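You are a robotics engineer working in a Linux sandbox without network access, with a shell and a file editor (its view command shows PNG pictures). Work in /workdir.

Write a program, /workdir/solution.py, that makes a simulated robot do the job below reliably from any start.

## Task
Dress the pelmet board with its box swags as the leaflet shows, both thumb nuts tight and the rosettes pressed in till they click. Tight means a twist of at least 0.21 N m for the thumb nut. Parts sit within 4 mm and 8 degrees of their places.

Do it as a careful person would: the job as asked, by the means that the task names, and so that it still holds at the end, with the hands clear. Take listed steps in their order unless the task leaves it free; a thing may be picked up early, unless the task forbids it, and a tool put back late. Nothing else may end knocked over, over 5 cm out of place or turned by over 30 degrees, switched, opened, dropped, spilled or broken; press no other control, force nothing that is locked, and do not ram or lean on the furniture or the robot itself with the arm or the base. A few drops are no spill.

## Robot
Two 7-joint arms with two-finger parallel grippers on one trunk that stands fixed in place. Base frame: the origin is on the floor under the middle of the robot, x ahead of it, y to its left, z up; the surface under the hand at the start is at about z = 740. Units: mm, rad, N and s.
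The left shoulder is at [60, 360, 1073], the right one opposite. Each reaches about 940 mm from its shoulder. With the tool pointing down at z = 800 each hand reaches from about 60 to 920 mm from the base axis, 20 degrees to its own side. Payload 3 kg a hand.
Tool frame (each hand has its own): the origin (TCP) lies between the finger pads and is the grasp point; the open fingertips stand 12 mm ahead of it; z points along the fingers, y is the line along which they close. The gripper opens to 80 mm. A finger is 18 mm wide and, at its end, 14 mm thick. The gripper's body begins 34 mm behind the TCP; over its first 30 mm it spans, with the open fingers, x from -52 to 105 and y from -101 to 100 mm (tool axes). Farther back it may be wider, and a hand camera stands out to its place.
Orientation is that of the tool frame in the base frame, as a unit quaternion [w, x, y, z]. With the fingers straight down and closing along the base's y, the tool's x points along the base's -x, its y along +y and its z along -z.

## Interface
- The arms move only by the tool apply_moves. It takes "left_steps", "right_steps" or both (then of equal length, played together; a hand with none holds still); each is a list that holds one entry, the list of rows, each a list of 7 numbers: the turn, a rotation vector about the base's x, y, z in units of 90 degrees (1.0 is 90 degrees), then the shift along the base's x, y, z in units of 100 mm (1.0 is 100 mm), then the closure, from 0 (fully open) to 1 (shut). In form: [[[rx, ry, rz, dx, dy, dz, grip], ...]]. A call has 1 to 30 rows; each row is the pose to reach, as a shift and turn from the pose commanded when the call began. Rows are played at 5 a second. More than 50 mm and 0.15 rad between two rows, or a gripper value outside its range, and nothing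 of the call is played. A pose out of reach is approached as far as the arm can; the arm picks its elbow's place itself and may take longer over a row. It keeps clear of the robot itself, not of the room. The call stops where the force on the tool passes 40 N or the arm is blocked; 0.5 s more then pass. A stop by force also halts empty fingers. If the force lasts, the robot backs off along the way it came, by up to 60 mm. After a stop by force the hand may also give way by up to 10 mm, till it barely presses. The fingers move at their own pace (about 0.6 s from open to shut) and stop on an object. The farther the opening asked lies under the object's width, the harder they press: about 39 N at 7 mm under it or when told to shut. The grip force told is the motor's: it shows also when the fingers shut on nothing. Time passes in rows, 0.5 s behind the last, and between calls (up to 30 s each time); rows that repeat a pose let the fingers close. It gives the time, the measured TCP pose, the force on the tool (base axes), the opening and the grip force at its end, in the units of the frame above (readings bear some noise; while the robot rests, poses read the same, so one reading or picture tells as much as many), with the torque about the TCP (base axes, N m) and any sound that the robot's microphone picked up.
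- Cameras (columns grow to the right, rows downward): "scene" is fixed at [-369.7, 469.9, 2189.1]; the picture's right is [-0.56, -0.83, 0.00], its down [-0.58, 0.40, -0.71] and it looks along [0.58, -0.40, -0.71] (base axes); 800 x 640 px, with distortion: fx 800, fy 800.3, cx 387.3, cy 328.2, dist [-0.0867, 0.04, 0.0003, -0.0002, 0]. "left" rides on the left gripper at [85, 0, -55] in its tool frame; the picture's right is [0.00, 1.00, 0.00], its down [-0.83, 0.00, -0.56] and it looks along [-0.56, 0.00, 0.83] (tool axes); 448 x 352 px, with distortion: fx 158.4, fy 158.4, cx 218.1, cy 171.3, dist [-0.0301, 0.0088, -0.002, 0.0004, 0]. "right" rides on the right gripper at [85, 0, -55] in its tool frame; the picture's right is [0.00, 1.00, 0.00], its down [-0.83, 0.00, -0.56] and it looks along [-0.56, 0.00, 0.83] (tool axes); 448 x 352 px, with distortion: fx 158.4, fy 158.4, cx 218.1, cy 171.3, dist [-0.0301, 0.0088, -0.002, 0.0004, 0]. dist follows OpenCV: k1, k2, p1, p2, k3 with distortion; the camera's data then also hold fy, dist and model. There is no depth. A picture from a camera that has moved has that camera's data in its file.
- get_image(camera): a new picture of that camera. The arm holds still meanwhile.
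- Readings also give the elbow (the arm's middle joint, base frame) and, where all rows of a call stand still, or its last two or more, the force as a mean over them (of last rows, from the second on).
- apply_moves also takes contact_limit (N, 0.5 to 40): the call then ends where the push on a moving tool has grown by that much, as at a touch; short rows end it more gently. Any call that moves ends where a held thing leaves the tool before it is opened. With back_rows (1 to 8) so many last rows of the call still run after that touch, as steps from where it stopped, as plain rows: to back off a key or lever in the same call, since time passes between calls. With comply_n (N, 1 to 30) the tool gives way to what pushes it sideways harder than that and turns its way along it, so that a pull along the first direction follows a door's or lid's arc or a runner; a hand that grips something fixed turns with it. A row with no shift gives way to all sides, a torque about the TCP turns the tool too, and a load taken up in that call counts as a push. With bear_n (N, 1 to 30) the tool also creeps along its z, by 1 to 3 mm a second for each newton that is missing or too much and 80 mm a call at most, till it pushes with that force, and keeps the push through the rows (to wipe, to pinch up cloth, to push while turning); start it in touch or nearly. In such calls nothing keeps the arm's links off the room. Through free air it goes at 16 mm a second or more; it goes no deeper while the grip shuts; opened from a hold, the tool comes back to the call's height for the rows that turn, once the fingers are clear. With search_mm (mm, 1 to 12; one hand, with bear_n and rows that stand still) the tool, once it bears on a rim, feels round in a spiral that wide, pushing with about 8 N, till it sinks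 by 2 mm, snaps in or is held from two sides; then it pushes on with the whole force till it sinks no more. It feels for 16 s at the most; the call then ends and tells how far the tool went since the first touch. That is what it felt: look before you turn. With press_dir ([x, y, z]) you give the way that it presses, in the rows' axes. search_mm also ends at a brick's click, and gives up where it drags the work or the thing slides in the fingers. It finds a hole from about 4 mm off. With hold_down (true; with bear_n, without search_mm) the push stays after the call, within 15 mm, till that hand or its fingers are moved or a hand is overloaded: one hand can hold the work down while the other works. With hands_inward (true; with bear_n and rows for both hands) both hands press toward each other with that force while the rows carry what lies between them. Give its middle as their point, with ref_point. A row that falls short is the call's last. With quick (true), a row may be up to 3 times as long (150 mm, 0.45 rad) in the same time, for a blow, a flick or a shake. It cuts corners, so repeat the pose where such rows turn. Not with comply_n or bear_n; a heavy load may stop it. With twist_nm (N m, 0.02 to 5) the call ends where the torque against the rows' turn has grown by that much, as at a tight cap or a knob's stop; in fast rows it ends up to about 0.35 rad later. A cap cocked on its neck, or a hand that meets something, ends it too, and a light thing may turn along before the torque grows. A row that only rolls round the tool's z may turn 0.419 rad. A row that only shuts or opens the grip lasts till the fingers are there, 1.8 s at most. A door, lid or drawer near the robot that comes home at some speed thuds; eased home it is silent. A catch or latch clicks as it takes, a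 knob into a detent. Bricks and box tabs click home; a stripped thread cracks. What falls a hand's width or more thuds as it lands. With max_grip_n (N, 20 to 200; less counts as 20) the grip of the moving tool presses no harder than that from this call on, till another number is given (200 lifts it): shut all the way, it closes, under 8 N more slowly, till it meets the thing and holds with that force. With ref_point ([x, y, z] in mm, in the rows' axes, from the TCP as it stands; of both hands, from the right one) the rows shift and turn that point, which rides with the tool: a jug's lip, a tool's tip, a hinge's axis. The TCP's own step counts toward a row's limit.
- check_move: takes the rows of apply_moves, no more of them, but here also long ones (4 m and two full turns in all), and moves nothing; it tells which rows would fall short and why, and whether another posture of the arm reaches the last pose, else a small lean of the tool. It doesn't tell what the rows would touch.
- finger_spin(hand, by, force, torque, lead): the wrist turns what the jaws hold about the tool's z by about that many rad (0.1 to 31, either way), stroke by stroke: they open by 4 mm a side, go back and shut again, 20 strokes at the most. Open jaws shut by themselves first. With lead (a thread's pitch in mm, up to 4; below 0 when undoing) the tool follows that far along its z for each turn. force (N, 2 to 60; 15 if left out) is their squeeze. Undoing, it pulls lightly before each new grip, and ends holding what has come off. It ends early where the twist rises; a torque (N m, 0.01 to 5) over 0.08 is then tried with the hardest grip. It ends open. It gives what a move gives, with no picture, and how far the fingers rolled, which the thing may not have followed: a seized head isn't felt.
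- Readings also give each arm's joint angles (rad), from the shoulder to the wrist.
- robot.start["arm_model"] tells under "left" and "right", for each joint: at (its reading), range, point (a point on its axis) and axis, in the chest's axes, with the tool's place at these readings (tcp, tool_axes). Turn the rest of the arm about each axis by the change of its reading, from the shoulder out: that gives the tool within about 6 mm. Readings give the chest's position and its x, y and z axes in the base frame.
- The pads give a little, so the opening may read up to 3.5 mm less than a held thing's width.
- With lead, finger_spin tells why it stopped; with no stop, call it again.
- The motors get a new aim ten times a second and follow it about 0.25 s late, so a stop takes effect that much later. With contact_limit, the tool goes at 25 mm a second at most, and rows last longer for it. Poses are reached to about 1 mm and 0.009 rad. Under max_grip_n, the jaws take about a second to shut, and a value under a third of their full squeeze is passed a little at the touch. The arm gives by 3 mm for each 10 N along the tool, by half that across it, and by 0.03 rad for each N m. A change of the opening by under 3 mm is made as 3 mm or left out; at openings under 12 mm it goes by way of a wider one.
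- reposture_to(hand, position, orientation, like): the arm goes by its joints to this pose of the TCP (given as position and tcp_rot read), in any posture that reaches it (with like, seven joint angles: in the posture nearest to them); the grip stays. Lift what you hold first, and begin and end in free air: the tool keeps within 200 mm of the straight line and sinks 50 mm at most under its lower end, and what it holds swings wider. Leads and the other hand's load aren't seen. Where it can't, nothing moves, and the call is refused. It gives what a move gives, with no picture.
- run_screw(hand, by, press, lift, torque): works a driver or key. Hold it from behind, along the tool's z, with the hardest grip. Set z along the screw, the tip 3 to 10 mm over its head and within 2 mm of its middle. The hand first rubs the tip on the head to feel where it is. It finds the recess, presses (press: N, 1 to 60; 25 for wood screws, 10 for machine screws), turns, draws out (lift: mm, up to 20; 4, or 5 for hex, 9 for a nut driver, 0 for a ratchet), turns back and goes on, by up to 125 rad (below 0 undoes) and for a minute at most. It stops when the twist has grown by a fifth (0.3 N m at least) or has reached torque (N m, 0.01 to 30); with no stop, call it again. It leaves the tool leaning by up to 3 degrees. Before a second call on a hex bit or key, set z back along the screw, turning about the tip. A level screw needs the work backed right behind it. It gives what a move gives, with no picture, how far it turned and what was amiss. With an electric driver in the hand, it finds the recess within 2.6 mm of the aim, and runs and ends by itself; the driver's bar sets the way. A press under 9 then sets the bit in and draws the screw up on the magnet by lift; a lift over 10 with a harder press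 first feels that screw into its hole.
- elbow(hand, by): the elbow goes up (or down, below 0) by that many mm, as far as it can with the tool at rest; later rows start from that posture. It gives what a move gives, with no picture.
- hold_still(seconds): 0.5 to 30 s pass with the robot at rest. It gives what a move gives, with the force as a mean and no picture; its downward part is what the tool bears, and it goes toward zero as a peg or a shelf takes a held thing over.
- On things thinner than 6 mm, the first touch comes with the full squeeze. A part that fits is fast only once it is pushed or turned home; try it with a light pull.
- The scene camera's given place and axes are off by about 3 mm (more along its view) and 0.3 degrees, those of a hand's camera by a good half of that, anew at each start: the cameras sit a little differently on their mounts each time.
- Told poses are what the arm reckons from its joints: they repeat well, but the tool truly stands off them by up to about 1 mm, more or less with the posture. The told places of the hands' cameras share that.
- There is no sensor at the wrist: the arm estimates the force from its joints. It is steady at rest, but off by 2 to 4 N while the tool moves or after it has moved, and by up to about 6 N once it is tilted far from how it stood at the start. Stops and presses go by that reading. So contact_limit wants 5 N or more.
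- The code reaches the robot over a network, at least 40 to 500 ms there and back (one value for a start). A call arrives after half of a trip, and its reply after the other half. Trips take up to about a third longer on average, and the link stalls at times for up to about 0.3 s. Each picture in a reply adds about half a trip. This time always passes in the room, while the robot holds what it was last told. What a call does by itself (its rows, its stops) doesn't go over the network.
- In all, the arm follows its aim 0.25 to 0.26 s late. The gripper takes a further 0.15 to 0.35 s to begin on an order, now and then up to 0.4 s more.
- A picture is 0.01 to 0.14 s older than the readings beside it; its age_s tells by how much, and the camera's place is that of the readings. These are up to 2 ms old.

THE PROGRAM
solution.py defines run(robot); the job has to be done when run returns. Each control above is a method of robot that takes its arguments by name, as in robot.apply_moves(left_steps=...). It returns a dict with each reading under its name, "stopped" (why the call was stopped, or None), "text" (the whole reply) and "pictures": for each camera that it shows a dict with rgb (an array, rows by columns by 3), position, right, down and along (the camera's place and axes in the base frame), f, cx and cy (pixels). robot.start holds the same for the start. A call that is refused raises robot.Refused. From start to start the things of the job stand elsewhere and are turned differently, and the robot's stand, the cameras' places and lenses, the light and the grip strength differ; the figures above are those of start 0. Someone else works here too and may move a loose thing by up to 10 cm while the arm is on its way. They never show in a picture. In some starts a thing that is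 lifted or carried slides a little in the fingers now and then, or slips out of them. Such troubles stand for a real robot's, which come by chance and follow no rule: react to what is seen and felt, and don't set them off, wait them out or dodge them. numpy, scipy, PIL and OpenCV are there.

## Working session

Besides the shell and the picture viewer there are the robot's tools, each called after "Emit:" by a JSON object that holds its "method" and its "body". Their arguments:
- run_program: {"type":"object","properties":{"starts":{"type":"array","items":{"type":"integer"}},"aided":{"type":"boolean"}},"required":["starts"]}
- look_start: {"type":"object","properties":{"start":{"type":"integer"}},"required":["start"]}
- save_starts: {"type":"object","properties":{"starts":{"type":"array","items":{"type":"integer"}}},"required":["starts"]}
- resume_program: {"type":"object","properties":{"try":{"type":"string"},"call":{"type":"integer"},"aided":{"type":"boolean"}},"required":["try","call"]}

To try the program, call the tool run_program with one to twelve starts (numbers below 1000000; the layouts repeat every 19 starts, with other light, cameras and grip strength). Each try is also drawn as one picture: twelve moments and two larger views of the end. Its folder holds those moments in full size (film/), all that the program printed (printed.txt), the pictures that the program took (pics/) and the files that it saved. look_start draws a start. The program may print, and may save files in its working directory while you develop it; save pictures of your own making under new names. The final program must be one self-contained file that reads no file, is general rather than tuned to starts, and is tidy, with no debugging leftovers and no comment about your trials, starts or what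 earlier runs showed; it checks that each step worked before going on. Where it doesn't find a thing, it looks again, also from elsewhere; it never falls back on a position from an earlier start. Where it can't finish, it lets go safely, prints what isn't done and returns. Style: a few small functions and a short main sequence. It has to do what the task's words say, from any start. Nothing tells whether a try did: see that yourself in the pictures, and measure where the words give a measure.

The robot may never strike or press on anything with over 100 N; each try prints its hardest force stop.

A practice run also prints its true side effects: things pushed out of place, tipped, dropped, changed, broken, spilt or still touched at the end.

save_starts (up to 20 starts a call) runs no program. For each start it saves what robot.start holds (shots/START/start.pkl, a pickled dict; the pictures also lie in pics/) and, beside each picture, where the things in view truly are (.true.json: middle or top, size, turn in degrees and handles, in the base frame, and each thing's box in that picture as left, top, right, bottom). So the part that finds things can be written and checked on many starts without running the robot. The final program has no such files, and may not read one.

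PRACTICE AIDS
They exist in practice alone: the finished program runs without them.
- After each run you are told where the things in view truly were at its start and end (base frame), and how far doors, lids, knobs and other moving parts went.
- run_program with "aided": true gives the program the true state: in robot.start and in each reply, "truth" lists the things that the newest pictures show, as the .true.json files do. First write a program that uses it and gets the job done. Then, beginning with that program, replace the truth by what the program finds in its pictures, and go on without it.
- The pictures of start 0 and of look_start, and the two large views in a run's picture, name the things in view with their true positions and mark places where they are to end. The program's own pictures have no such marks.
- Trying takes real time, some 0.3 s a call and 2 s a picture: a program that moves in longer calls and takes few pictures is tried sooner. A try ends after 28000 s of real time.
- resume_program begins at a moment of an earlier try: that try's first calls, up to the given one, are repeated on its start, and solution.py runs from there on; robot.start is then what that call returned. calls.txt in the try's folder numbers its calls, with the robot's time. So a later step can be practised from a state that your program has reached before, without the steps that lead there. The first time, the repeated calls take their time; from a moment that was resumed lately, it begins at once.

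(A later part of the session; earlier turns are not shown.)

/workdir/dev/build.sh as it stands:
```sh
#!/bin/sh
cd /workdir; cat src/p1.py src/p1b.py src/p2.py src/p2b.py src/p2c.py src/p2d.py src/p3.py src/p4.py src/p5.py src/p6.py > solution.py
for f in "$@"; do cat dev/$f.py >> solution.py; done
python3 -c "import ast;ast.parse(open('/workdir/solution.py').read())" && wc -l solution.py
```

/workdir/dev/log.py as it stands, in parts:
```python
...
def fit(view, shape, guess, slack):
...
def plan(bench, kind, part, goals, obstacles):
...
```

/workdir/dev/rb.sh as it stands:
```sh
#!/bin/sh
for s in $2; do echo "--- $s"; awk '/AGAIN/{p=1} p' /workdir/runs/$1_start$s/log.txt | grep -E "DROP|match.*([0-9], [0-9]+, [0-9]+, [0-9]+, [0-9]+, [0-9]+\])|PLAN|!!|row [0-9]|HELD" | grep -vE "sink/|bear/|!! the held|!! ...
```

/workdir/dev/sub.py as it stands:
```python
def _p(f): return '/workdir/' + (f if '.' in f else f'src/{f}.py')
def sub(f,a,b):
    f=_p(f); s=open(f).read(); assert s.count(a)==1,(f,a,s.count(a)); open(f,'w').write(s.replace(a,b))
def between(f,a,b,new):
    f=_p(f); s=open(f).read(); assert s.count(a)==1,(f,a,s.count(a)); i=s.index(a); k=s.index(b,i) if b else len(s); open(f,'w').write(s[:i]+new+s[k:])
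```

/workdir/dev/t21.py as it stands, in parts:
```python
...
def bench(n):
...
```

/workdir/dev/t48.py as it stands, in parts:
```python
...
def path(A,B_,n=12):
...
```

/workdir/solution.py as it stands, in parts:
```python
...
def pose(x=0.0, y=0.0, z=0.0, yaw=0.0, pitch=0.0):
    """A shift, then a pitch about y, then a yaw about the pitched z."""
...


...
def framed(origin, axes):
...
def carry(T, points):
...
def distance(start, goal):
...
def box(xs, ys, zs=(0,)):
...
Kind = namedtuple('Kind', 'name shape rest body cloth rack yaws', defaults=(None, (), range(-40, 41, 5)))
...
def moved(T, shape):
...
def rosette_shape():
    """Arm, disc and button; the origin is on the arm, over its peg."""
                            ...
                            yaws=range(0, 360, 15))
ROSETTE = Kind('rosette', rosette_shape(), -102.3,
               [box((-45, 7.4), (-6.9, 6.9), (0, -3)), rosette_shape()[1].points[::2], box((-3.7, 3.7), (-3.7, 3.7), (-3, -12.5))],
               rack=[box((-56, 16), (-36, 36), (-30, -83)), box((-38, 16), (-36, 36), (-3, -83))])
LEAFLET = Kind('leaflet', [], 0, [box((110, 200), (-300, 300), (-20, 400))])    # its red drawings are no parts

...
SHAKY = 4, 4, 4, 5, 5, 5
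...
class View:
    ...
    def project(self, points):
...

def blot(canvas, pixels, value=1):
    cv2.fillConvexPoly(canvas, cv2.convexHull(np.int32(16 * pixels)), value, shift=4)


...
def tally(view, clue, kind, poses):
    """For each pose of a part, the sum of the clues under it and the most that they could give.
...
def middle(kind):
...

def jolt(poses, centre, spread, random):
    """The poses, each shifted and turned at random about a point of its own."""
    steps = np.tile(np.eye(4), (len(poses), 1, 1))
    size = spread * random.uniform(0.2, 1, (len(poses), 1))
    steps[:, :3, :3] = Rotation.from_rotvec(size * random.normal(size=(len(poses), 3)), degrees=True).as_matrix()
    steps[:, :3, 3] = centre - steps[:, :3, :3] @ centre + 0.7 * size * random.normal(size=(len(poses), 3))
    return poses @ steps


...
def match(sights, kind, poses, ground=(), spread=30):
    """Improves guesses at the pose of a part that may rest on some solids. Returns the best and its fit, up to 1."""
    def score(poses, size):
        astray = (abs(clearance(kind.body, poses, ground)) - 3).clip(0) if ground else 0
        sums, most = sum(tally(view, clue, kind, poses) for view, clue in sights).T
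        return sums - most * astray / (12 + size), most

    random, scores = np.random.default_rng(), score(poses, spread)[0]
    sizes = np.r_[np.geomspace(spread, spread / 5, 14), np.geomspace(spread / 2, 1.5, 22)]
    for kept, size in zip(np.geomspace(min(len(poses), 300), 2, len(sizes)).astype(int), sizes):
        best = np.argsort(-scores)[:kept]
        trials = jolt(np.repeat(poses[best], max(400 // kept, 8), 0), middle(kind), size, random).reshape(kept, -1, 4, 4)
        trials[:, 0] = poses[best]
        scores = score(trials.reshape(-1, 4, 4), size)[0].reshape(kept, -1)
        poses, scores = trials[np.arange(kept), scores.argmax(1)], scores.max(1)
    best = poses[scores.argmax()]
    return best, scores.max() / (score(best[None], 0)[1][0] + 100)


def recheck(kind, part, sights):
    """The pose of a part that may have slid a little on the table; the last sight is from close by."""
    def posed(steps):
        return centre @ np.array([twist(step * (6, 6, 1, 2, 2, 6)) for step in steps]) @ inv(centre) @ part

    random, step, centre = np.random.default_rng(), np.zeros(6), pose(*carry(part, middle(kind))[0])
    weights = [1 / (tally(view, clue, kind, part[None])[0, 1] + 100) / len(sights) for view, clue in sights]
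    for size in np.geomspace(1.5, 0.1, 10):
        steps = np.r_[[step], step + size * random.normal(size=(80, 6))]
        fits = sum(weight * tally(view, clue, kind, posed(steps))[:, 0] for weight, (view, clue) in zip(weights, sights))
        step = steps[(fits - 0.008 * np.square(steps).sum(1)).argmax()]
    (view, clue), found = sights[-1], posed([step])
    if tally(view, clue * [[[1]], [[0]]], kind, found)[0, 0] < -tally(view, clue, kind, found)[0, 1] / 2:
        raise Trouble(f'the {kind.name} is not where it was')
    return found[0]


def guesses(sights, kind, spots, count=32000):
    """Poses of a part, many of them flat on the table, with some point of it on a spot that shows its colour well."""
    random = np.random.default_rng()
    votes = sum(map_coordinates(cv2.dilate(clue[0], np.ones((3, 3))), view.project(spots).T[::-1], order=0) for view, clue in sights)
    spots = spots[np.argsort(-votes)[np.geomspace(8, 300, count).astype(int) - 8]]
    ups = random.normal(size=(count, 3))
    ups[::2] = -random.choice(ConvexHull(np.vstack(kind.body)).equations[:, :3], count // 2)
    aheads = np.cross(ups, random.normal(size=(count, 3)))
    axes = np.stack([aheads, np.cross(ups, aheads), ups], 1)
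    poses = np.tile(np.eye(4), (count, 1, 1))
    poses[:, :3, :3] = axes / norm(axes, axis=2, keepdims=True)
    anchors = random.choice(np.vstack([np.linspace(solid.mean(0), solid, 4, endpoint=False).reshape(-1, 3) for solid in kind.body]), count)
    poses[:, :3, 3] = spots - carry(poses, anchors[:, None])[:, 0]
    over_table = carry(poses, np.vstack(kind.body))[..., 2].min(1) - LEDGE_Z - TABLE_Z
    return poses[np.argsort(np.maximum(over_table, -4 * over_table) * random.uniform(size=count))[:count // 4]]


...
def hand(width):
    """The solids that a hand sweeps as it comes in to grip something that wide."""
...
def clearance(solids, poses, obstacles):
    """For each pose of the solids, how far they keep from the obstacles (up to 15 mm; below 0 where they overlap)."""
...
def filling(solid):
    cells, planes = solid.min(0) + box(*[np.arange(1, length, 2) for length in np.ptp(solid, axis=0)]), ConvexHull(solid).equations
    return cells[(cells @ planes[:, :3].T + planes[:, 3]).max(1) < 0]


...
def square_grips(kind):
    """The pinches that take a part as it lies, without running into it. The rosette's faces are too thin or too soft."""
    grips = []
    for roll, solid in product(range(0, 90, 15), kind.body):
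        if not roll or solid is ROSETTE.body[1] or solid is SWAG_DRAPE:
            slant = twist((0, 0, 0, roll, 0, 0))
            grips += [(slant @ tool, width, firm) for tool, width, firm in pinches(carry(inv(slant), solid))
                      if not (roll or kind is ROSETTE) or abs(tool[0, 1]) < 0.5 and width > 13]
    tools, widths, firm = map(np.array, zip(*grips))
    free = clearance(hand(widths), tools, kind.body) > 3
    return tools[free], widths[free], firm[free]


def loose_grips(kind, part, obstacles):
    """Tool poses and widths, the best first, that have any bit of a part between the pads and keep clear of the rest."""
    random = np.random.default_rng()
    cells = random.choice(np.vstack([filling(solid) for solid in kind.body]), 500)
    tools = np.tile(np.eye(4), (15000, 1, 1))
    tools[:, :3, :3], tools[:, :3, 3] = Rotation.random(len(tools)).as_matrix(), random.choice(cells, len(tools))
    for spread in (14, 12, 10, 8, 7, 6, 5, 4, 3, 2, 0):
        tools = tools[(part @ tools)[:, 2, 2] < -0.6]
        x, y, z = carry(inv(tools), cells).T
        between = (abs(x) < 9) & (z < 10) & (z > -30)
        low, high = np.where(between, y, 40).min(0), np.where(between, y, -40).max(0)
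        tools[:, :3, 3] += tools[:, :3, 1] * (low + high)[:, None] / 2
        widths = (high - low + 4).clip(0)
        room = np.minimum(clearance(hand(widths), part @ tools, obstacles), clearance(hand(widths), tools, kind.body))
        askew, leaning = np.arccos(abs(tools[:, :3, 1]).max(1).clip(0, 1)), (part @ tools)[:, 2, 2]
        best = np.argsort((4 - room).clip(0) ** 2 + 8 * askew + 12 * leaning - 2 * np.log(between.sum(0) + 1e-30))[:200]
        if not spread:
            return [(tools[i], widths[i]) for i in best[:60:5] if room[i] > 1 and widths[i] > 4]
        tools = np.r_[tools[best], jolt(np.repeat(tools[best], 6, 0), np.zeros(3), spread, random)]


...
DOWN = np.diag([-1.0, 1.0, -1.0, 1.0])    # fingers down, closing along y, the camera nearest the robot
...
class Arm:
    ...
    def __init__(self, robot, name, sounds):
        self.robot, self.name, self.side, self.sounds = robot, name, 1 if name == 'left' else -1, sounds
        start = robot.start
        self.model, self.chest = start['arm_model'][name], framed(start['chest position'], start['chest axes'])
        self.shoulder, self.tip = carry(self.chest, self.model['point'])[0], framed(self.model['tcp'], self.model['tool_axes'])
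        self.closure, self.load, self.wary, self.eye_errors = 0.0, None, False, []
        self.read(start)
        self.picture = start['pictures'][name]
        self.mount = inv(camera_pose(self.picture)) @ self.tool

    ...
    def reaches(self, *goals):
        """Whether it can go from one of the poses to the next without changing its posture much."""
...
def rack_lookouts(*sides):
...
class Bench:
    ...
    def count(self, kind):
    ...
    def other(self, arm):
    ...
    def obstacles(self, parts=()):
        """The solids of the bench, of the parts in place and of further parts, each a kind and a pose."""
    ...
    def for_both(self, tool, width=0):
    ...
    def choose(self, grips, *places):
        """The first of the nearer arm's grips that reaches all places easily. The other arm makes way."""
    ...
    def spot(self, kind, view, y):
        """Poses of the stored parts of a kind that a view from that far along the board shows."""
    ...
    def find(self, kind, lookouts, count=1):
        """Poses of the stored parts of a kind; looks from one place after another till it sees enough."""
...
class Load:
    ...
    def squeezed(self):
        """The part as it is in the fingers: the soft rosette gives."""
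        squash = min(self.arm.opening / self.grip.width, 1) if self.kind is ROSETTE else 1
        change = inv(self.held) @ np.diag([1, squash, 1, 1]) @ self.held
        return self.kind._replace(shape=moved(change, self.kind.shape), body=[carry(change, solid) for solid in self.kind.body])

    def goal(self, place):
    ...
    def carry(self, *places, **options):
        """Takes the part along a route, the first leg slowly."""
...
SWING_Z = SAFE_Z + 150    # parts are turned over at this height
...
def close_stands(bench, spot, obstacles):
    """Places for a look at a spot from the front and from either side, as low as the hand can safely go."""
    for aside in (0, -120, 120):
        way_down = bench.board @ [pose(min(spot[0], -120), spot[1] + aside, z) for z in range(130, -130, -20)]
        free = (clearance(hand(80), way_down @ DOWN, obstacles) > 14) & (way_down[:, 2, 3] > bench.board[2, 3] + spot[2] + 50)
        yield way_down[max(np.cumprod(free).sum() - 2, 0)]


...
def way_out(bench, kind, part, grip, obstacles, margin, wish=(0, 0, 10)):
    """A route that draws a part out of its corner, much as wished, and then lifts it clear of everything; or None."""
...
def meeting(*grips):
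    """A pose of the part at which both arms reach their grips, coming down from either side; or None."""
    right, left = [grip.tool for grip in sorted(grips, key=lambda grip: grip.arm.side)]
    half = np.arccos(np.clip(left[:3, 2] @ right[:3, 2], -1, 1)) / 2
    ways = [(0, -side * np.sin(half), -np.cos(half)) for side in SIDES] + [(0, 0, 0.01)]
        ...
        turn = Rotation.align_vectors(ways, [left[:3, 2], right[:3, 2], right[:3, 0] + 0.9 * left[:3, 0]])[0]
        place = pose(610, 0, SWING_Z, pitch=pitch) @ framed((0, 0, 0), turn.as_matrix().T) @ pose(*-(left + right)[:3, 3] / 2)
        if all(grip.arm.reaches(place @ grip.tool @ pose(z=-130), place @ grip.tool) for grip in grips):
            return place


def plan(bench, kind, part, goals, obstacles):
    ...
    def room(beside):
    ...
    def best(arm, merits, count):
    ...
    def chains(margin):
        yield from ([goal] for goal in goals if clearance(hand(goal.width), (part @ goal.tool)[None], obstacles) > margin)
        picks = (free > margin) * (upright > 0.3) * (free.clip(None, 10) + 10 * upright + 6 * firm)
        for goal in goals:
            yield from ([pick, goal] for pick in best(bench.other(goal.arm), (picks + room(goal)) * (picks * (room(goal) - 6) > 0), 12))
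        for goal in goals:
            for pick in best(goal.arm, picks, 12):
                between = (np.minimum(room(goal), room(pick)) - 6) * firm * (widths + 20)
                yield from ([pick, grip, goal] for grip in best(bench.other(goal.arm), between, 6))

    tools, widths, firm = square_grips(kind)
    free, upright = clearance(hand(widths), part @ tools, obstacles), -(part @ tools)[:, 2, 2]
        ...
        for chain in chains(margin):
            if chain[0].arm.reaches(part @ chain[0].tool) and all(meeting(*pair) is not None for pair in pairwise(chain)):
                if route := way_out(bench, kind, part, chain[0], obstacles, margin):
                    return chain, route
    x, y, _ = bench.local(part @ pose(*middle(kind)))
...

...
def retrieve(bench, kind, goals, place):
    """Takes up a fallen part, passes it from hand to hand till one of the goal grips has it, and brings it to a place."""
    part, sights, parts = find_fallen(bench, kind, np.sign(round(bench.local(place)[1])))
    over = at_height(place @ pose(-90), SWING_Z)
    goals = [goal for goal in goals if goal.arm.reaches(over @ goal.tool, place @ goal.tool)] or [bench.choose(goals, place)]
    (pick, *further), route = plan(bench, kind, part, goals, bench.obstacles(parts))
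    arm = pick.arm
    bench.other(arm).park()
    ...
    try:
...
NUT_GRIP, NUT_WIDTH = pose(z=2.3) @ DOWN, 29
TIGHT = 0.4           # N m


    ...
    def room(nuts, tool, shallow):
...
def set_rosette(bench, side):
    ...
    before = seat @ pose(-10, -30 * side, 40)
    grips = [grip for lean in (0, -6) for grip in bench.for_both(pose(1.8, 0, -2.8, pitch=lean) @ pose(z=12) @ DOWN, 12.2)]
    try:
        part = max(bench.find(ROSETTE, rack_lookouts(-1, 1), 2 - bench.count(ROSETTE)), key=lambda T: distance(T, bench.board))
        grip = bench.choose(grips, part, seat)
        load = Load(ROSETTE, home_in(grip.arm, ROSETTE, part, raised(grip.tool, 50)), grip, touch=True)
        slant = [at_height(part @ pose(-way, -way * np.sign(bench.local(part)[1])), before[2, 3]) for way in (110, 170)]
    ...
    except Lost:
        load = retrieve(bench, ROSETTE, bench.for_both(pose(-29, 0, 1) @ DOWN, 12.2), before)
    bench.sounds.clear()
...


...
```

```bash
cd /workdir && cat > /tmp/e1.py <<'EOF'
import sys; sys.path.insert(0,'/workdir/dev')
from sub import sub
sub('p1b', """ROSETTE = Kind('rosette', rosette_shape(), -102.3,
               [box((-45, 7.4), (-6.9, 6.9), (0, -3)), rosette_shape()[1].points[::2], box((-3.7, 3.7), (-3.7, 3.7), (-3, -12.5))],
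""", """ROSETTE = Kind('rosette', rosette_shape(), -102.3,
               [box((-45, 7.4), (-6.9, 6.9), (0, -3)), rosette_shape()[1].points[::2],
                box((-3.7, 3.7), (-3.7, 3.7), (-3, -12.5))],
""")
sub('p2c', """        trials = jolt(np.repeat(poses[best], max(400 // kept, 8), 0), middle(kind), size, random).reshape(kept, -1, 4, 4)
""", """        trials = jolt(np.repeat(poses[best], max(400 // kept, 8), 0), middle(kind), size).reshape(kept, -1, 4, 4)
""")
sub('p2c', """    random, scores = np.random.default_rng(), score(poses, spread)[0]
""", """    scores = score(poses, spread)[0]
""")
sub('p2c', "def jolt(poses, centre, spread, random):", "def jolt(poses, centre, spread):")
sub('p2c', """    size = spread * random.uniform(0.2, 1, (len(poses), 1))
    steps[:, :3, :3] = Rotation.from_rotvec(size * random.normal(size=(len(poses), 3)), degrees=True).as_matrix()
    steps[:, :3, 3] = centre - steps[:, :3, :3] @ centre + 0.7 * size * random.normal(size=(len(poses), 3))
""", """    size = spread * RANDOM.uniform(0.2, 1, (len(poses), 1))
    steps[:, :3, :3] = Rotation.from_rotvec(size * RANDOM.normal(size=(len(poses), 3)), degrees=True).as_matrix()
    steps[:, :3, 3] = centre - steps[:, :3, :3] @ centre + 0.7 * size * RANDOM.normal(size=(len(poses), 3))
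""")
sub('p2c', """    random, step, centre = np.random.default_rng(), np.zeros(6), pose(*carry(part, middle(kind))[0])
""", """    step, centre = np.zeros(6), pose(*carry(part, middle(kind))[0])
""")
sub('p2c', """        steps = np.r_[[step], step + size * random.normal(size=(80, 6))]
        fits = sum(weight * tally(view, clue, kind, posed(steps))[:, 0] for weight, (view, clue) in zip(weights, sights))
""", """        steps = np.r_[[step], step + size * RANDOM.normal(size=(80, 6))]
        fits = weights @ np.array([tally(view, clue, kind, posed(steps))[:, 0] for view, clue in sights])
""")
sub('p2c', """    random = np.random.default_rng()
    votes = sum(map_coordinates(cv2.dilate(clue[0], np.ones((3, 3))), view.project(spots).T[::-1], order=0) for view, clue in sights)
""", """    votes = sum(map_coordinates(cv2.dilate(clue[0], np.ones((3, 3))), view.project(spots).T[::-1], order=0)
                for view, clue in sights)
""")
sub('p2c', """    ups = random.normal(size=(count, 3))
    ups[::2] = -random.choice(ConvexHull(np.vstack(kind.body)).equations[:, :3], count // 2)
    aheads = np.cross(ups, random.normal(size=(count, 3)))
""", """    ups = RANDOM.normal(size=(count, 3))
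    ups[::2] = -RANDOM.choice(ConvexHull(np.vstack(kind.body)).equations[:, :3], count // 2)
    aheads = np.cross(ups, RANDOM.normal(size=(count, 3)))
""")
sub('p2c', """    anchors = random.choice(np.vstack([np.linspace(solid.mean(0), solid, 4, endpoint=False).reshape(-1, 3) for solid in kind.body]), count)
    poses[:, :3, 3] = spots - carry(poses, anchors[:, None])[:, 0]
""", """    points = np.vstack([np.linspace(solid.mean(0), solid, 4, endpoint=False).reshape(-1, 3) for solid in kind.body])
    poses[:, :3, 3] = spots - carry(poses, RANDOM.choice(points, count)[:, None])[:, 0]
""")
sub('p2c', "-4 * over_table) * random.uniform(size=count)", "-4 * over_table) * RANDOM.uniform(size=count)")
sub('p2c', """

def blot(canvas, pixels, value=1):""", """

# ---------------------------------------------------------------- vision for parts that lie any way

RANDOM = np.random.default_rng()


def blot(canvas, pixels, value=1):""")
sub('p2d', """    cells, planes = solid.min(0) + box(*[np.arange(1, length, 2) for length in np.ptp(solid, axis=0)]), ConvexHull(solid).equations
""", """    \"\"\"Points throughout a solid.\"\"\"
    cells = solid.min(0) + box(*[np.arange(1, length, 2) for length in np.ptp(solid, axis=0)])
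    planes = ConvexHull(solid).equations
""")
sub('p2d', '''    """The pinches that take a part as it lies, without running into it. The rosette's faces are too thin or too soft."""''',
 '''    """The pinches that take a part without running into it. The rosette's faces are too thin or too soft."""''')
sub('p2d', '''    """Tool poses and widths, the best first, that have any bit of a part between the pads and keep clear of the rest."""
    random = np.random.default_rng()
    cells = random.choice(''', '''    """Tool poses and widths, the best first, that have any bit of a part between the pads and touch nothing else."""
    cells = RANDOM.choice(''')
sub('p2d', "random.choice(cells, len(tools))", "RANDOM.choice(cells, len(tools))")
sub('p2d', "np.zeros(3), spread, random)]", "np.zeros(3), spread)]")
sub('p3', """        self.shoulder, self.tip = carry(self.chest, self.model['point'])[0], framed(self.model['tcp'], self.model['tool_axes'])
""", """        self.shoulder = carry(self.chest, self.model['point'])[0]
        self.tip = framed(self.model['tcp'], self.model['tool_axes'])
""")
sub('p4', """        return self.kind._replace(shape=moved(change, self.kind.shape), body=[carry(change, solid) for solid in self.kind.body])
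""", """        return self.kind._replace(shape=moved(change, self.kind.shape))
""")
sub('p5', """        free = (clearance(hand(80), way_down @ DOWN, obstacles) > 14) & (way_down[:, 2, 3] > bench.board[2, 3] + spot[2] + 50)
""", """        free = (clearance(hand(80), way_down @ DOWN, obstacles) > 14) & (heights > spot[2] + 50)
""")
sub('p5', """    for aside in (0, -120, 120):
        way_down = bench.board @ [pose(min(spot[0], -120), spot[1] + aside, z) for z in range(130, -130, -20)]
""", """    heights = np.arange(130, -130, -20)
    for aside in (0, -120, 120):
        way_down = bench.board @ [pose(min(spot[0], -120), spot[1] + aside, z) for z in heights]
""")
sub('p5', """        place = pose(610, 0, SWING_Z, pitch=pitch) @ framed((0, 0, 0), turn.as_matrix().T) @ pose(*-(left + right)[:3, 3] / 2)
""", """        between = pose(610, 0, SWING_Z, pitch=pitch) @ framed((0, 0, 0), turn.as_matrix().T)
        place = between @ pose(*-(left + right)[:3, 3] / 2)
""")
sub('p5', """        yield from ([goal] for goal in goals if clearance(hand(goal.width), (part @ goal.tool)[None], obstacles) > margin)
        picks = (free > margin) * (upright > 0.3) * (free.clip(None, 10) + 10 * upright + 6 * firm)
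        for goal in goals:
            yield from ([pick, goal] for pick in best(bench.other(goal.arm), (picks + room(goal)) * (picks * (room(goal) - 6) > 0), 12))
""", """        for goal in goals:
            if clearance(hand(goal.width), (part @ goal.tool)[None], obstacles) > margin:
                yield [goal]
        picks = (free > margin) * (upright > 0.3) * (free.clip(None, 10) + 10 * upright + 6 * firm)
        for goal in goals:
            beside = (picks + room(goal)) * (picks * (room(goal) - 6) > 0)
            yield from ([pick, goal] for pick in best(bench.other(goal.arm), beside, 12))
""")
sub('p5', """            if chain[0].arm.reaches(part @ chain[0].tool) and all(meeting(*pair) is not None for pair in pairwise(chain)):
                if route := way_out(bench, kind, part, chain[0], obstacles, margin):
""", """            pick = chain[0]
            if pick.arm.reaches(part @ pick.tool) and all(meeting(*pair) is not None for pair in pairwise(chain)):
                if route := way_out(bench, kind, part, pick, obstacles, margin):
""")
sub('p5', """    random = np.random.default_rng()
    swung = np.array([pivot @ pose(pitch=angle) @ inv(pivot) @ part for angle in random.normal(0, (0, 15) * 30)])
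    fits = [fit(view, kind.shape, seed, SHAKY) for seed in [part, *jolt(swung, kind.shape[0].points.mean(0), 9, random)]]
""", """    swung = np.array([pivot @ pose(pitch=angle) @ inv(pivot) @ part for angle in RANDOM.normal(0, (0, 15) * 30)])
    fits = [fit(view, kind.shape, seed, SHAKY) for seed in [part, *jolt(swung, kind.shape[0].points.mean(0), 9)]]
""")
sub('p5', '''    """Takes up a fallen part, passes it from hand to hand till one of the goal grips has it, and brings it to a place."""''',
 '''    """Takes up a fallen part, passes it from hand to hand till a goal grip has it, and brings it to a place."""''')
sub('p5', """    goals = [goal for goal in goals if goal.arm.reaches(over @ goal.tool, place @ goal.tool)] or [bench.choose(goals, place)]
    (pick, *further), route = plan(bench, kind, part, goals, bench.obstacles(parts))
""", """    easy = [goal for goal in goals if goal.arm.reaches(over @ goal.tool, place @ goal.tool)]
    (pick, *further), route = plan(bench, kind, part, easy or [bench.choose(goals, place)], bench.obstacles(parts))
""")
sub('p6', """    grips = [grip for lean in (0, -6) for grip in bench.for_both(pose(1.8, 0, -2.8, pitch=lean) @ pose(z=12) @ DOWN, 12.2)]
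    try:
        part = max(bench.find(ROSETTE, rack_lookouts(-1, 1), 2 - bench.count(ROSETTE)), key=lambda T: distance(T, bench.board))
        grip = bench.choose(grips, part, seat)
""", """    tools = [pose(1.8, 0, -2.8, pitch=lean) @ pose(z=12) @ DOWN for lean in (0, -6)]
    try:
        stored = bench.find(ROSETTE, rack_lookouts(-1, 1), 2 - bench.count(ROSETTE))
        part = max(stored, key=lambda T: distance(T, bench.board))
        grip = bench.choose([grip for tool in tools for grip in bench.for_both(tool, ROSETTE_WIDTH)], part, seat)
""")
sub('p6', "bench.for_both(pose(-29, 0, 1) @ DOWN, 12.2), before)", "bench.for_both(pose(-29, 0, 1) @ DOWN, ROSETTE_WIDTH), before)")
sub('p6', """TIGHT = 0.4           # N m
""", """ROSETTE_WIDTH = 12.2  # of its arm
TIGHT = 0.4           # N m
""")
EOF
python3 /tmp/e1.py && grep -n "squeezed" src/*.py dev/log.py && grep -n "random" src/*.py; awk 'length > 120 {print FILENAME":"FNR": "length}' src/*.py; dev/build.sh log; python3 -m pyflakes solution.py 2>&1 | head
```

```text
src/p4.py:173:    def squeezed(self):
src/p4.py:226:        tool, shape, fits = self.arm.tool, moved(self.held, self.squeezed().shape), []
src/p5.py:138:            place = refit(grip.arm.look(), load.squeezed(), place, giver.tool)
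src/p2c.py:5:RANDOM = np.random.default_rng()
src/p2c.py:63:    """The poses, each shifted and turned at random about a point of its own."""
src/p2d.py:83:    tools[:, :3, :3], tools[:, :3, 3] = Rotation.random(len(tools)).as_matrix(), RANDOM.choice(cells, len(tools))
1668 solution.py
python3.13: No module named pyflakes
```

Emit:
{"method": "run_program", "body": {"starts": [248,249,250,251,252,253,254,255,256,257,258,281]}}

```text
start 248: the program ran to its end; ended at 1039 s after 349 calls; force stops 0; side effects: none; picture: runs/080_start248/film.png
truly, at the start (base frame, mm): sample swag middle [587.0, 235.0, 815.0], turned -90.0 degrees; sample swag middle [587.0, -535.0, 815.0], turned -90.0 degrees; pleated tail middle [733.0, 160.0, 832.0], turned -90.0 degrees; pleated tail middle [733.0, -460.0, 832.0], turned -90.0 degrees; fabric bell middle [732.0, 260.0, 858.0], turned -90.0 degrees; cover strip middle [665.0, -131.0, 756.0], turned -95.0 degrees; thumb nut middle [560.0, -51.0, 747.0], turned -120.0 degrees; gold rosette middle [761.0, -554.0, 814.0], turned -90.0 degrees; thumb nut middle [583.0, -153.0, 747.0], turned -87.0 degrees; gold rosette middle [761.0, -626.0, 814.0], turned -90.0 degrees
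truly, at the end (base frame, mm): sample swag middle [727.0, -35.0, 870.0], turned -90.0 degrees; sample swag middle [727.0, -265.0, 870.0], turned -90.0 degrees; pleated tail middle [723.0, 52.0, 851.0], turned -90.0 degrees; pleated tail middle [724.0, -351.0, 851.0], turned -91.0 degrees; fabric bell middle [722.0, -150.0, 878.0], turned -90.0 degrees; cover strip middle [752.0, -149.0, 943.0], turned -90.0 degrees; thumb nut middle [764.0, -40.0, 956.0], turned -118.0 degrees; gold rosette middle [716.0, -351.0, 943.0], turned -90.0 degrees; thumb nut middle [764.0, -260.0, 956.0], turned -94.0 degrees; gold rosette middle [716.0, 53.0, 943.0], turned -90.0 degrees

start 249: the program ran to its end; ended at 1018 s after 360 calls; force stops 0; side effects: none; picture: runs/080_start249/film.png
truly, at the start (base frame, mm): sample swag middle [587.0, 235.0, 815.0], turned -90.0 degrees; sample swag middle [587.0, -535.0, 815.0], turned -90.0 degrees; pleated tail middle [733.0, 160.0, 832.0], turned -90.0 degrees; pleated tail middle [733.0, -460.0, 832.0], turned -90.0 degrees; fabric bell middle [732.0, 260.0, 858.0], turned -90.0 degrees; cover strip middle [650.0, -171.0, 756.0], turned -90.0 degrees; thumb nut middle [586.0, -142.0, 747.0], turned -96.0 degrees; gold rosette middle [760.0, -554.0, 814.0], turned -90.0 degrees; thumb nut middle [573.0, -209.0, 747.0], turned -102.0 degrees; gold rosette middle [760.0, -626.0, 814.0], turned -90.0 degrees
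truly, at the end (base frame, mm): sample swag middle [727.0, -36.0, 870.0], turned -90.0 degrees; sample swag middle [726.0, -265.0, 870.0], turned -90.0 degrees; pleated tail middle [723.0, 52.0, 852.0], turned -90.0 degrees; pleated tail middle [723.0, -353.0, 851.0], turned -90.0 degrees; fabric bell middle [722.0, -150.0, 877.0], turned -90.0 degrees; cover strip middle [752.0, -150.0, 943.0], turned -90.0 degrees; thumb nut middle [764.0, -260.0, 956.0], turned -105.0 degrees; gold rosette middle [715.0, -352.0, 943.0], turned -90.0 degrees; thumb nut middle [764.0, -40.0, 956.0], turned -110.0 degrees; gold rosette middle [716.0, 52.0, 943.0], turned -90.0 degrees

start 250: the program ran to its end; ended at 1002 s after 351 calls; force stops 0; side effects: none; picture: runs/080_start250/film.png
truly, at the start (base frame, mm): sample swag middle [587.0, 235.0, 815.0], turned -90.0 degrees; sample swag middle [587.0, -535.0, 815.0], turned -90.0 degrees; pleated tail middle [733.0, 160.0, 832.0], turned -90.0 degrees; pleated tail middle [733.0, -460.0, 832.0], turned -90.0 degrees; fabric bell middle [732.0, 260.0, 858.0], turned -90.0 degrees; cover strip middle [657.0, -127.0, 756.0], turned -90.0 degrees; thumb nut middle [576.0, -159.0, 747.0], turned -100.0 degrees; gold rosette middle [760.0, -554.0, 814.0], turned -90.0 degrees; thumb nut middle [569.0, -102.0, 747.0], turned -119.0 degrees; gold rosette middle [760.0, -626.0, 814.0], turned -90.0 degrees
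truly, at the end (base frame, mm): sample swag middle [727.0, -36.0, 870.0], turned -90.0 degrees; sample swag middle [726.0, -265.0, 870.0], turned -90.0 degrees; pleated tail middle [724.0, 52.0, 852.0], turned -90.0 degrees; pleated tail middle [722.0, -353.0, 852.0], turned -90.0 degrees; fabric bell middle [722.0, -150.0, 877.0], turned -90.0 degrees; cover strip middle [751.0, -150.0, 943.0], turned -90.0 degrees; thumb nut middle [764.0, -40.0, 956.0], turned -126.0 degrees; gold rosette middle [715.0, -352.0, 943.0], turned -90.0 degrees; thumb nut middle [764.0, -260.0, 956.0], turned -99.0 degrees; gold rosette middle [715.0, 52.0, 943.0], turned -90.0 degrees

start 251: the program ran to its end; ended at 1102 s after 376 calls; force stops 0; side effects: none; picture: runs/080_start251/film.png
truly, at the start (base frame, mm): sample swag middle [587.0, 235.0, 815.0], turned -90.0 degrees; sample swag middle [587.0, -535.0, 815.0], turned -90.0 degrees; pleated tail middle [733.0, 160.0, 832.0], turned -90.0 degrees; pleated tail middle [733.0, -460.0, 832.0], turned -90.0 degrees; fabric bell middle [732.0, 260.0, 858.0], turned -90.0 degrees; cover strip middle [667.0, -142.0, 756.0], turned -99.0 degrees; thumb nut middle [555.0, -64.0, 747.0], turned -104.0 degrees; gold rosette middle [760.0, -554.0, 814.0], turned -90.0 degrees; thumb nut middle [551.0, -140.0, 747.0], turned -95.0 degrees; gold rosette middle [760.0, -626.0, 814.0], turned -90.0 degrees
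truly, at the end (base frame, mm): sample swag middle [727.0, -36.0, 870.0], turned -90.0 degrees; sample swag middle [727.0, -265.0, 870.0], turned -90.0 degrees; pleated tail middle [724.0, 52.0, 852.0], turned -90.0 degrees; pleated tail middle [724.0, -352.0, 851.0], turned -90.0 degrees; fabric bell middle [722.0, -151.0, 878.0], turned -89.0 degrees; cover strip middle [751.0, -151.0, 943.0], turned -90.0 degrees; thumb nut middle [764.0, -40.0, 956.0], turned -118.0 degrees; gold rosette middle [714.0, -352.0, 943.0], turned -90.0 degrees; thumb nut middle [764.0, -260.0, 956.0], turned -103.0 degrees; gold rosette middle [716.0, 52.0, 943.0], turned -90.0 degrees

start 252: the program ran to its end; ended at 1021 s after 368 calls; force stops 0; side effects: none; picture: runs/080_start252/film.png
truly, at the start (base frame, mm): sample swag middle [587.0, 235.0, 815.0], turned -90.0 degrees; sample swag middle [587.0, -535.0, 815.0], turned -90.0 degrees; pleated tail middle [733.0, 160.0, 832.0], turned -90.0 degrees; pleated tail middle [733.0, -460.0, 832.0], turned -90.0 degrees; fabric bell middle [732.0, 260.0, 858.0], turned -90.0 degrees; cover strip middle [641.0, -157.0, 756.0], turned -87.0 degrees; thumb nut middle [552.0, -100.0, 747.0], turned -100.0 degrees; gold rosette middle [760.0, -554.0, 814.0], turned -90.0 degrees; thumb nut middle [552.0, -173.0, 747.0], turned -115.0 degrees; gold rosette middle [760.0, -626.0, 814.0], turned -90.0 degrees
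truly, at the end (base frame, mm): sample swag middle [727.0, -36.0, 870.0], turned -90.0 degrees; sample swag middle [726.0, -265.0, 870.0], turned -90.0 degrees; pleated tail middle [723.0, 52.0, 852.0], turned -90.0 degrees; pleated tail middle [723.0, -353.0, 852.0], turned -90.0 degrees; fabric bell middle [722.0, -151.0, 877.0], turned -90.0 degrees; cover strip middle [752.0, -151.0, 943.0], turned -90.0 degrees; thumb nut middle [764.0, -40.0, 956.0], turned -113.0 degrees; gold rosette middle [715.0, -353.0, 943.0], turned -90.0 degrees; thumb nut middle [764.0, -260.0, 956.0], turned -117.0 degrees; gold rosette middle [715.0, 51.0, 943.0], turned -90.0 degrees

start 253: the program ran to its end; ended at 755 s after 398 calls; force stops 0; side effects: none; picture: runs/080_start253/film.png
truly, at the start (base frame, mm): sample swag middle [587.0, 235.0, 815.0], turned -90.0 degrees; sample swag middle [587.0, -535.0, 815.0], turned -90.0 degrees; pleated tail middle [733.0, 160.0, 832.0], turned -90.0 degrees; pleated tail middle [733.0, -460.0, 832.0], turned -90.0 degrees; fabric bell middle [732.0, 260.0, 858.0], turned -90.0 degrees; cover strip middle [679.0, -151.0, 756.0], turned -88.0 degrees; thumb nut middle [558.0, -123.0, 747.0], turned -122.0 degrees; gold rosette middle [760.0, -554.0, 814.0], turned -90.0 degrees; thumb nut middle [561.0, -233.0, 747.0], turned -81.0 degrees; gold rosette middle [760.0, -626.0, 814.0], turned -90.0 degrees
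truly, at the end (base frame, mm): sample swag middle [727.0, -36.0, 870.0], turned -90.0 degrees; sample swag middle [727.0, -264.0, 870.0], turned -90.0 degrees; pleated tail middle [725.0, 51.0, 851.0], turned -90.0 degrees; pleated tail middle [724.0, -353.0, 851.0], turned -90.0 degrees; fabric bell middle [723.0, -150.0, 877.0], turned -90.0 degrees; cover strip middle [600.0, -123.0, 756.0], turned -90.0 degrees; thumb nut middle [601.0, -262.0, 769.0], turned -89.0 degrees; gold rosette middle [760.0, -554.0, 814.0], turned -90.0 degrees; thumb nut middle [543.0, -274.0, 747.0], turned -81.0 degrees; gold rosette middle [760.0, -626.0, 814.0], turned -90.0 degrees
c38 the thumb nut is not where it was; 7 more tries
c222 stopped in row 5 (right hand): the held thing left the tool; 7 more tries
c279 the cover strip is no longer as it was gripped; 6 more tries
c335 the thumb nut lies out of reach; 5 more tries
c344 the thumb nut lies out of reach; 4 more tries
c379 the thumb nut lies out of reach; 3 more tries
c385 the thumb nut lies out of reach; 2 more tries
c391 the thumb nut lies out of reach; 1 more tries
c397 the thumb nut lies out of reach; 0 more tries
c397 Gave up: the thumb nut lies out of reach. Not done: the cover strip, the right thumb nut, tightening it, the left thumb nut, tightening it, the left rosette, pressing it in, the right rosette, pressing it in

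start 254: the program ran to its end; ended at 1061 s after 336 calls; force stops 0; side effects: none; picture: runs/080_start254/film.png
truly, at the start (base frame, mm): sample swag middle [587.0, 235.0, 815.0], turned -90.0 degrees; sample swag middle [587.0, -535.0, 815.0], turned -90.0 degrees; pleated tail middle [733.0, 160.0, 832.0], turned -90.0 degrees; pleated tail middle [733.0, -460.0, 832.0], turned -90.0 degrees; fabric bell middle [732.0, 260.0, 858.0], turned -90.0 degrees; cover strip middle [650.0, -135.0, 756.0], turned -86.0 degrees; thumb nut middle [554.0, -52.0, 747.0], turned -74.0 degrees; gold rosette middle [760.0, -554.0, 814.0], turned -90.0 degrees; thumb nut middle [550.0, -140.0, 747.0], turned -80.0 degrees; gold rosette middle [760.0, -626.0, 814.0], turned -90.0 degrees
truly, at the end (base frame, mm): sample swag middle [727.0, -36.0, 870.0], turned -90.0 degrees; sample swag middle [726.0, -265.0, 870.0], turned -90.0 degrees; pleated tail middle [724.0, 52.0, 852.0], turned -90.0 degrees; pleated tail middle [723.0, -353.0, 852.0], turned -90.0 degrees; fabric bell middle [722.0, -150.0, 877.0], turned -90.0 degrees; cover strip middle [752.0, -151.0, 943.0], turned -90.0 degrees; thumb nut middle [764.0, -40.0, 956.0], turned -77.0 degrees; gold rosette middle [715.0, -353.0, 943.0], turned -90.0 degrees; thumb nut middle [764.0, -260.0, 956.0], turned -76.0 degrees; gold rosette middle [716.0, 51.0, 943.0], turned -90.0 degrees

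start 255: the program ran to its end; ended at 1099 s after 376 calls; force stops 0; side effects: none; picture: runs/080_start255/film.png
truly, at the start (base frame, mm): sample swag middle [587.0, 235.0, 815.0], turned -90.0 degrees; sample swag middle [587.0, -535.0, 815.0], turned -90.0 degrees; pleated tail middle [733.0, 160.0, 832.0], turned -90.0 degrees; pleated tail middle [733.0, -460.0, 832.0], turned -90.0 degrees; fabric bell middle [732.0, 260.0, 858.0], turned -90.0 degrees; cover strip middle [645.0, -171.0, 756.0], turned -91.0 degrees; thumb nut middle [560.0, -121.0, 747.0], turned -105.0 degrees; gold rosette middle [760.0, -554.0, 814.0], turned -90.0 degrees; thumb nut middle [556.0, -189.0, 747.0], turned -74.0 degrees; gold rosette middle [760.0, -626.0, 814.0], turned -90.0 degrees
truly, at the end (base frame, mm): sample swag middle [727.0, -36.0, 870.0], turned -90.0 degrees; sample swag middle [727.0, -264.0, 870.0], turned -90.0 degrees; pleated tail middle [724.0, 51.0, 851.0], turned -90.0 degrees; pleated tail middle [724.0, -352.0, 852.0], turned -90.0 degrees; fabric bell middle [722.0, -150.0, 878.0], turned -90.0 degrees; cover strip middle [752.0, -150.0, 943.0], turned -90.0 degrees; thumb nut middle [764.0, -40.0, 956.0], turned -122.0 degrees; gold rosette middle [715.0, -352.0, 943.0], turned -90.0 degrees; thumb nut middle [764.0, -260.0, 956.0], turned -78.0 degrees; gold rosette middle [716.0, 52.0, 943.0], turned -90.0 degrees

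start 256: the program ran to its end; ended at 1139 s after 352 calls; force stops 0; side effects: none; picture: runs/080_start256/film.png
truly, at the start (base frame, mm): sample swag middle [587.0, 235.0, 815.0], turned -90.0 degrees; sample swag middle [587.0, -535.0, 815.0], turned -90.0 degrees; pleated tail middle [733.0, 160.0, 832.0], turned -90.0 degrees; pleated tail middle [733.0, -460.0, 832.0], turned -90.0 degrees; fabric bell middle [732.0, 260.0, 858.0], turned -90.0 degrees; cover strip middle [684.0, -147.0, 756.0], turned -89.0 degrees; thumb nut middle [598.0, -89.0, 747.0], turned -63.0 degrees; gold rosette middle [760.0, -554.0, 814.0], turned -90.0 degrees; thumb nut middle [617.0, -241.0, 747.0], turned -79.0 degrees; gold rosette middle [760.0, -626.0, 814.0], turned -90.0 degrees
truly, at the end (base frame, mm): sample swag middle [726.0, -36.0, 870.0], turned -90.0 degrees; sample swag middle [726.0, -264.0, 870.0], turned -90.0 degrees; pleated tail middle [724.0, 52.0, 851.0], turned -90.0 degrees; pleated tail middle [723.0, -353.0, 852.0], turned -91.0 degrees; fabric bell middle [721.0, -151.0, 877.0], turned -90.0 degrees; cover strip middle [751.0, -149.0, 943.0], turned -90.0 degrees; thumb nut middle [764.0, -40.0, 956.0], turned -81.0 degrees; gold rosette middle [715.0, -351.0, 943.0], turned -90.0 degrees; thumb nut middle [764.0, -260.0, 956.0], turned -49.0 degrees; gold rosette middle [715.0, 53.0, 943.0], turned -90.0 degrees

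start 257: the program ran to its end; ended at 1127 s after 365 calls; force stops 0; side effects: none; picture: runs/080_start257/film.png
truly, at the start (base frame, mm): sample swag middle [587.0, 235.0, 815.0], turned -90.0 degrees; sample swag middle [587.0, -535.0, 815.0], turned -90.0 degrees; pleated tail middle [733.0, 160.0, 832.0], turned -90.0 degrees; pleated tail middle [733.0, -460.0, 832.0], turned -90.0 degrees; fabric bell middle [732.0, 260.0, 858.0], turned -90.0 degrees; cover strip middle [641.0, -142.0, 756.0], turned -89.0 degrees; thumb nut middle [546.0, -117.0, 747.0], turned -81.0 degrees; gold rosette middle [760.0, -554.0, 814.0], turned -90.0 degrees; thumb nut middle [577.0, -243.0, 747.0], turned -85.0 degrees; gold rosette middle [760.0, -626.0, 814.0], turned -90.0 degrees
truly, at the end (base frame, mm): sample swag middle [726.0, -36.0, 870.0], turned -90.0 degrees; sample swag middle [727.0, -265.0, 870.0], turned -90.0 degrees; pleated tail middle [723.0, 52.0, 852.0], turned -90.0 degrees; pleated tail middle [724.0, -352.0, 852.0], turned -90.0 degrees; fabric bell middle [722.0, -150.0, 877.0], turned -90.0 degrees; cover strip middle [752.0, -150.0, 943.0], turned -90.0 degrees; thumb nut middle [764.0, -40.0, 956.0], turned -88.0 degrees; gold rosette middle [715.0, -352.0, 943.0], turned -90.0 degrees; thumb nut middle [764.0, -260.0, 956.0], turned -75.0 degrees; gold rosette middle [715.0, 52.0, 943.0], turned -90.0 degrees

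start 258: the program ran to its end; ended at 1763 s after 645 calls; force stops 0; side effects: none; picture: runs/080_start258/film.png
truly, at the start (base frame, mm): sample swag middle [587.0, 235.0, 815.0], turned -90.0 degrees; sample swag middle [587.0, -535.0, 815.0], turned -90.0 degrees; pleated tail middle [733.0, 160.0, 832.0], turned -90.0 degrees; pleated tail middle [733.0, -460.0, 832.0], turned -90.0 degrees; fabric bell middle [732.0, 260.0, 858.0], turned -90.0 degrees; cover strip middle [654.0, -150.0, 756.0], turned -96.0 degrees; thumb nut middle [549.0, -105.0, 747.0], turned -70.0 degrees; gold rosette middle [760.0, -554.0, 814.0], turned -90.0 degrees; thumb nut middle [546.0, -242.0, 747.0], turned -93.0 degrees; gold rosette middle [760.0, -626.0, 814.0], turned -90.0 degrees
truly, at the end (base frame, mm): sample swag middle [727.0, -36.0, 870.0], turned -90.0 degrees; sample swag middle [726.0, -264.0, 870.0], turned -90.0 degrees; pleated tail middle [723.0, 52.0, 852.0], turned -90.0 degrees; pleated tail middle [723.0, -353.0, 852.0], turned -90.0 degrees; fabric bell middle [721.0, -151.0, 878.0], turned -90.0 degrees; cover strip middle [750.0, -150.0, 943.0], turned -90.0 degrees; thumb nut middle [764.0, -40.0, 956.0], turned 62.0 degrees; gold rosette middle [714.0, -351.0, 943.0], turned -91.0 degrees; thumb nut middle [764.0, -260.0, 956.0], turned -120.0 degrees; gold rosette middle [714.0, 53.0, 943.0], turned -90.0 degrees
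c95 stopped in row 5 (right hand): the held thing left the tool; 7 more tries
c136 stopped in row 6 (left hand): the held thing left the tool; 7 more tries
c194 stopped in row 3 (left hand): the force on the tool changed by as much as was asked; 6 more tries
c413 stopped in row 3 (right hand): the held thing left the tool; 7 more tries
c468 stopped in row 9 (right hand): the held thing left the tool; 7 more tries
c526 stopped in row 4 (right hand): the held thing left the tool; 6 more tries

start 281: the program ran to its end; ended at 1068 s after 368 calls; force stops 0; side effects: none; picture: runs/080_start281/film.png
truly, at the start (base frame, mm): sample swag middle [581.0, -249.0, 815.0], turned -135.0 degrees; sample swag middle [37.0, -793.0, 815.0], turned -135.0 degrees; pleated tail middle [632.0, -405.0, 832.0], turned -135.0 degrees; pleated tail middle [193.0, -844.0, 832.0], turned -135.0 degrees; fabric bell middle [701.0, -334.0, 858.0], turned -135.0 degrees; cover strip middle [365.0, -569.0, 756.0], turned -137.0 degrees; thumb nut middle [324.0, -480.0, 747.0], turned -151.0 degrees; gold rosette middle [146.0, -930.0, 814.0], turned -135.0 degrees; thumb nut middle [244.0, -556.0, 747.0], turned -119.0 degrees; gold rosette middle [95.0, -980.0, 814.0], turned -135.0 degrees
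truly, at the end (base frame, mm): sample swag middle [488.0, -540.0, 870.0], turned -135.0 degrees; sample swag middle [327.0, -701.0, 870.0], turned -135.0 degrees; pleated tail middle [548.0, -475.0, 852.0], turned -135.0 degrees; pleated tail middle [263.0, -760.0, 852.0], turned -135.0 degrees; fabric bell middle [404.0, -616.0, 877.0], turned -135.0 degrees; cover strip middle [426.0, -637.0, 943.0], turned -135.0 degrees; thumb nut middle [512.0, -569.0, 956.0], turned -178.0 degrees; gold rosette middle [258.0, -754.0, 943.0], turned -135.0 degrees; thumb nut middle [356.0, -724.0, 956.0], turned -117.0 degrees; gold rosette middle [543.0, -468.0, 944.0], turned -135.0 degrees
c265 the thumb nut is not where it was; 7 more tries
```

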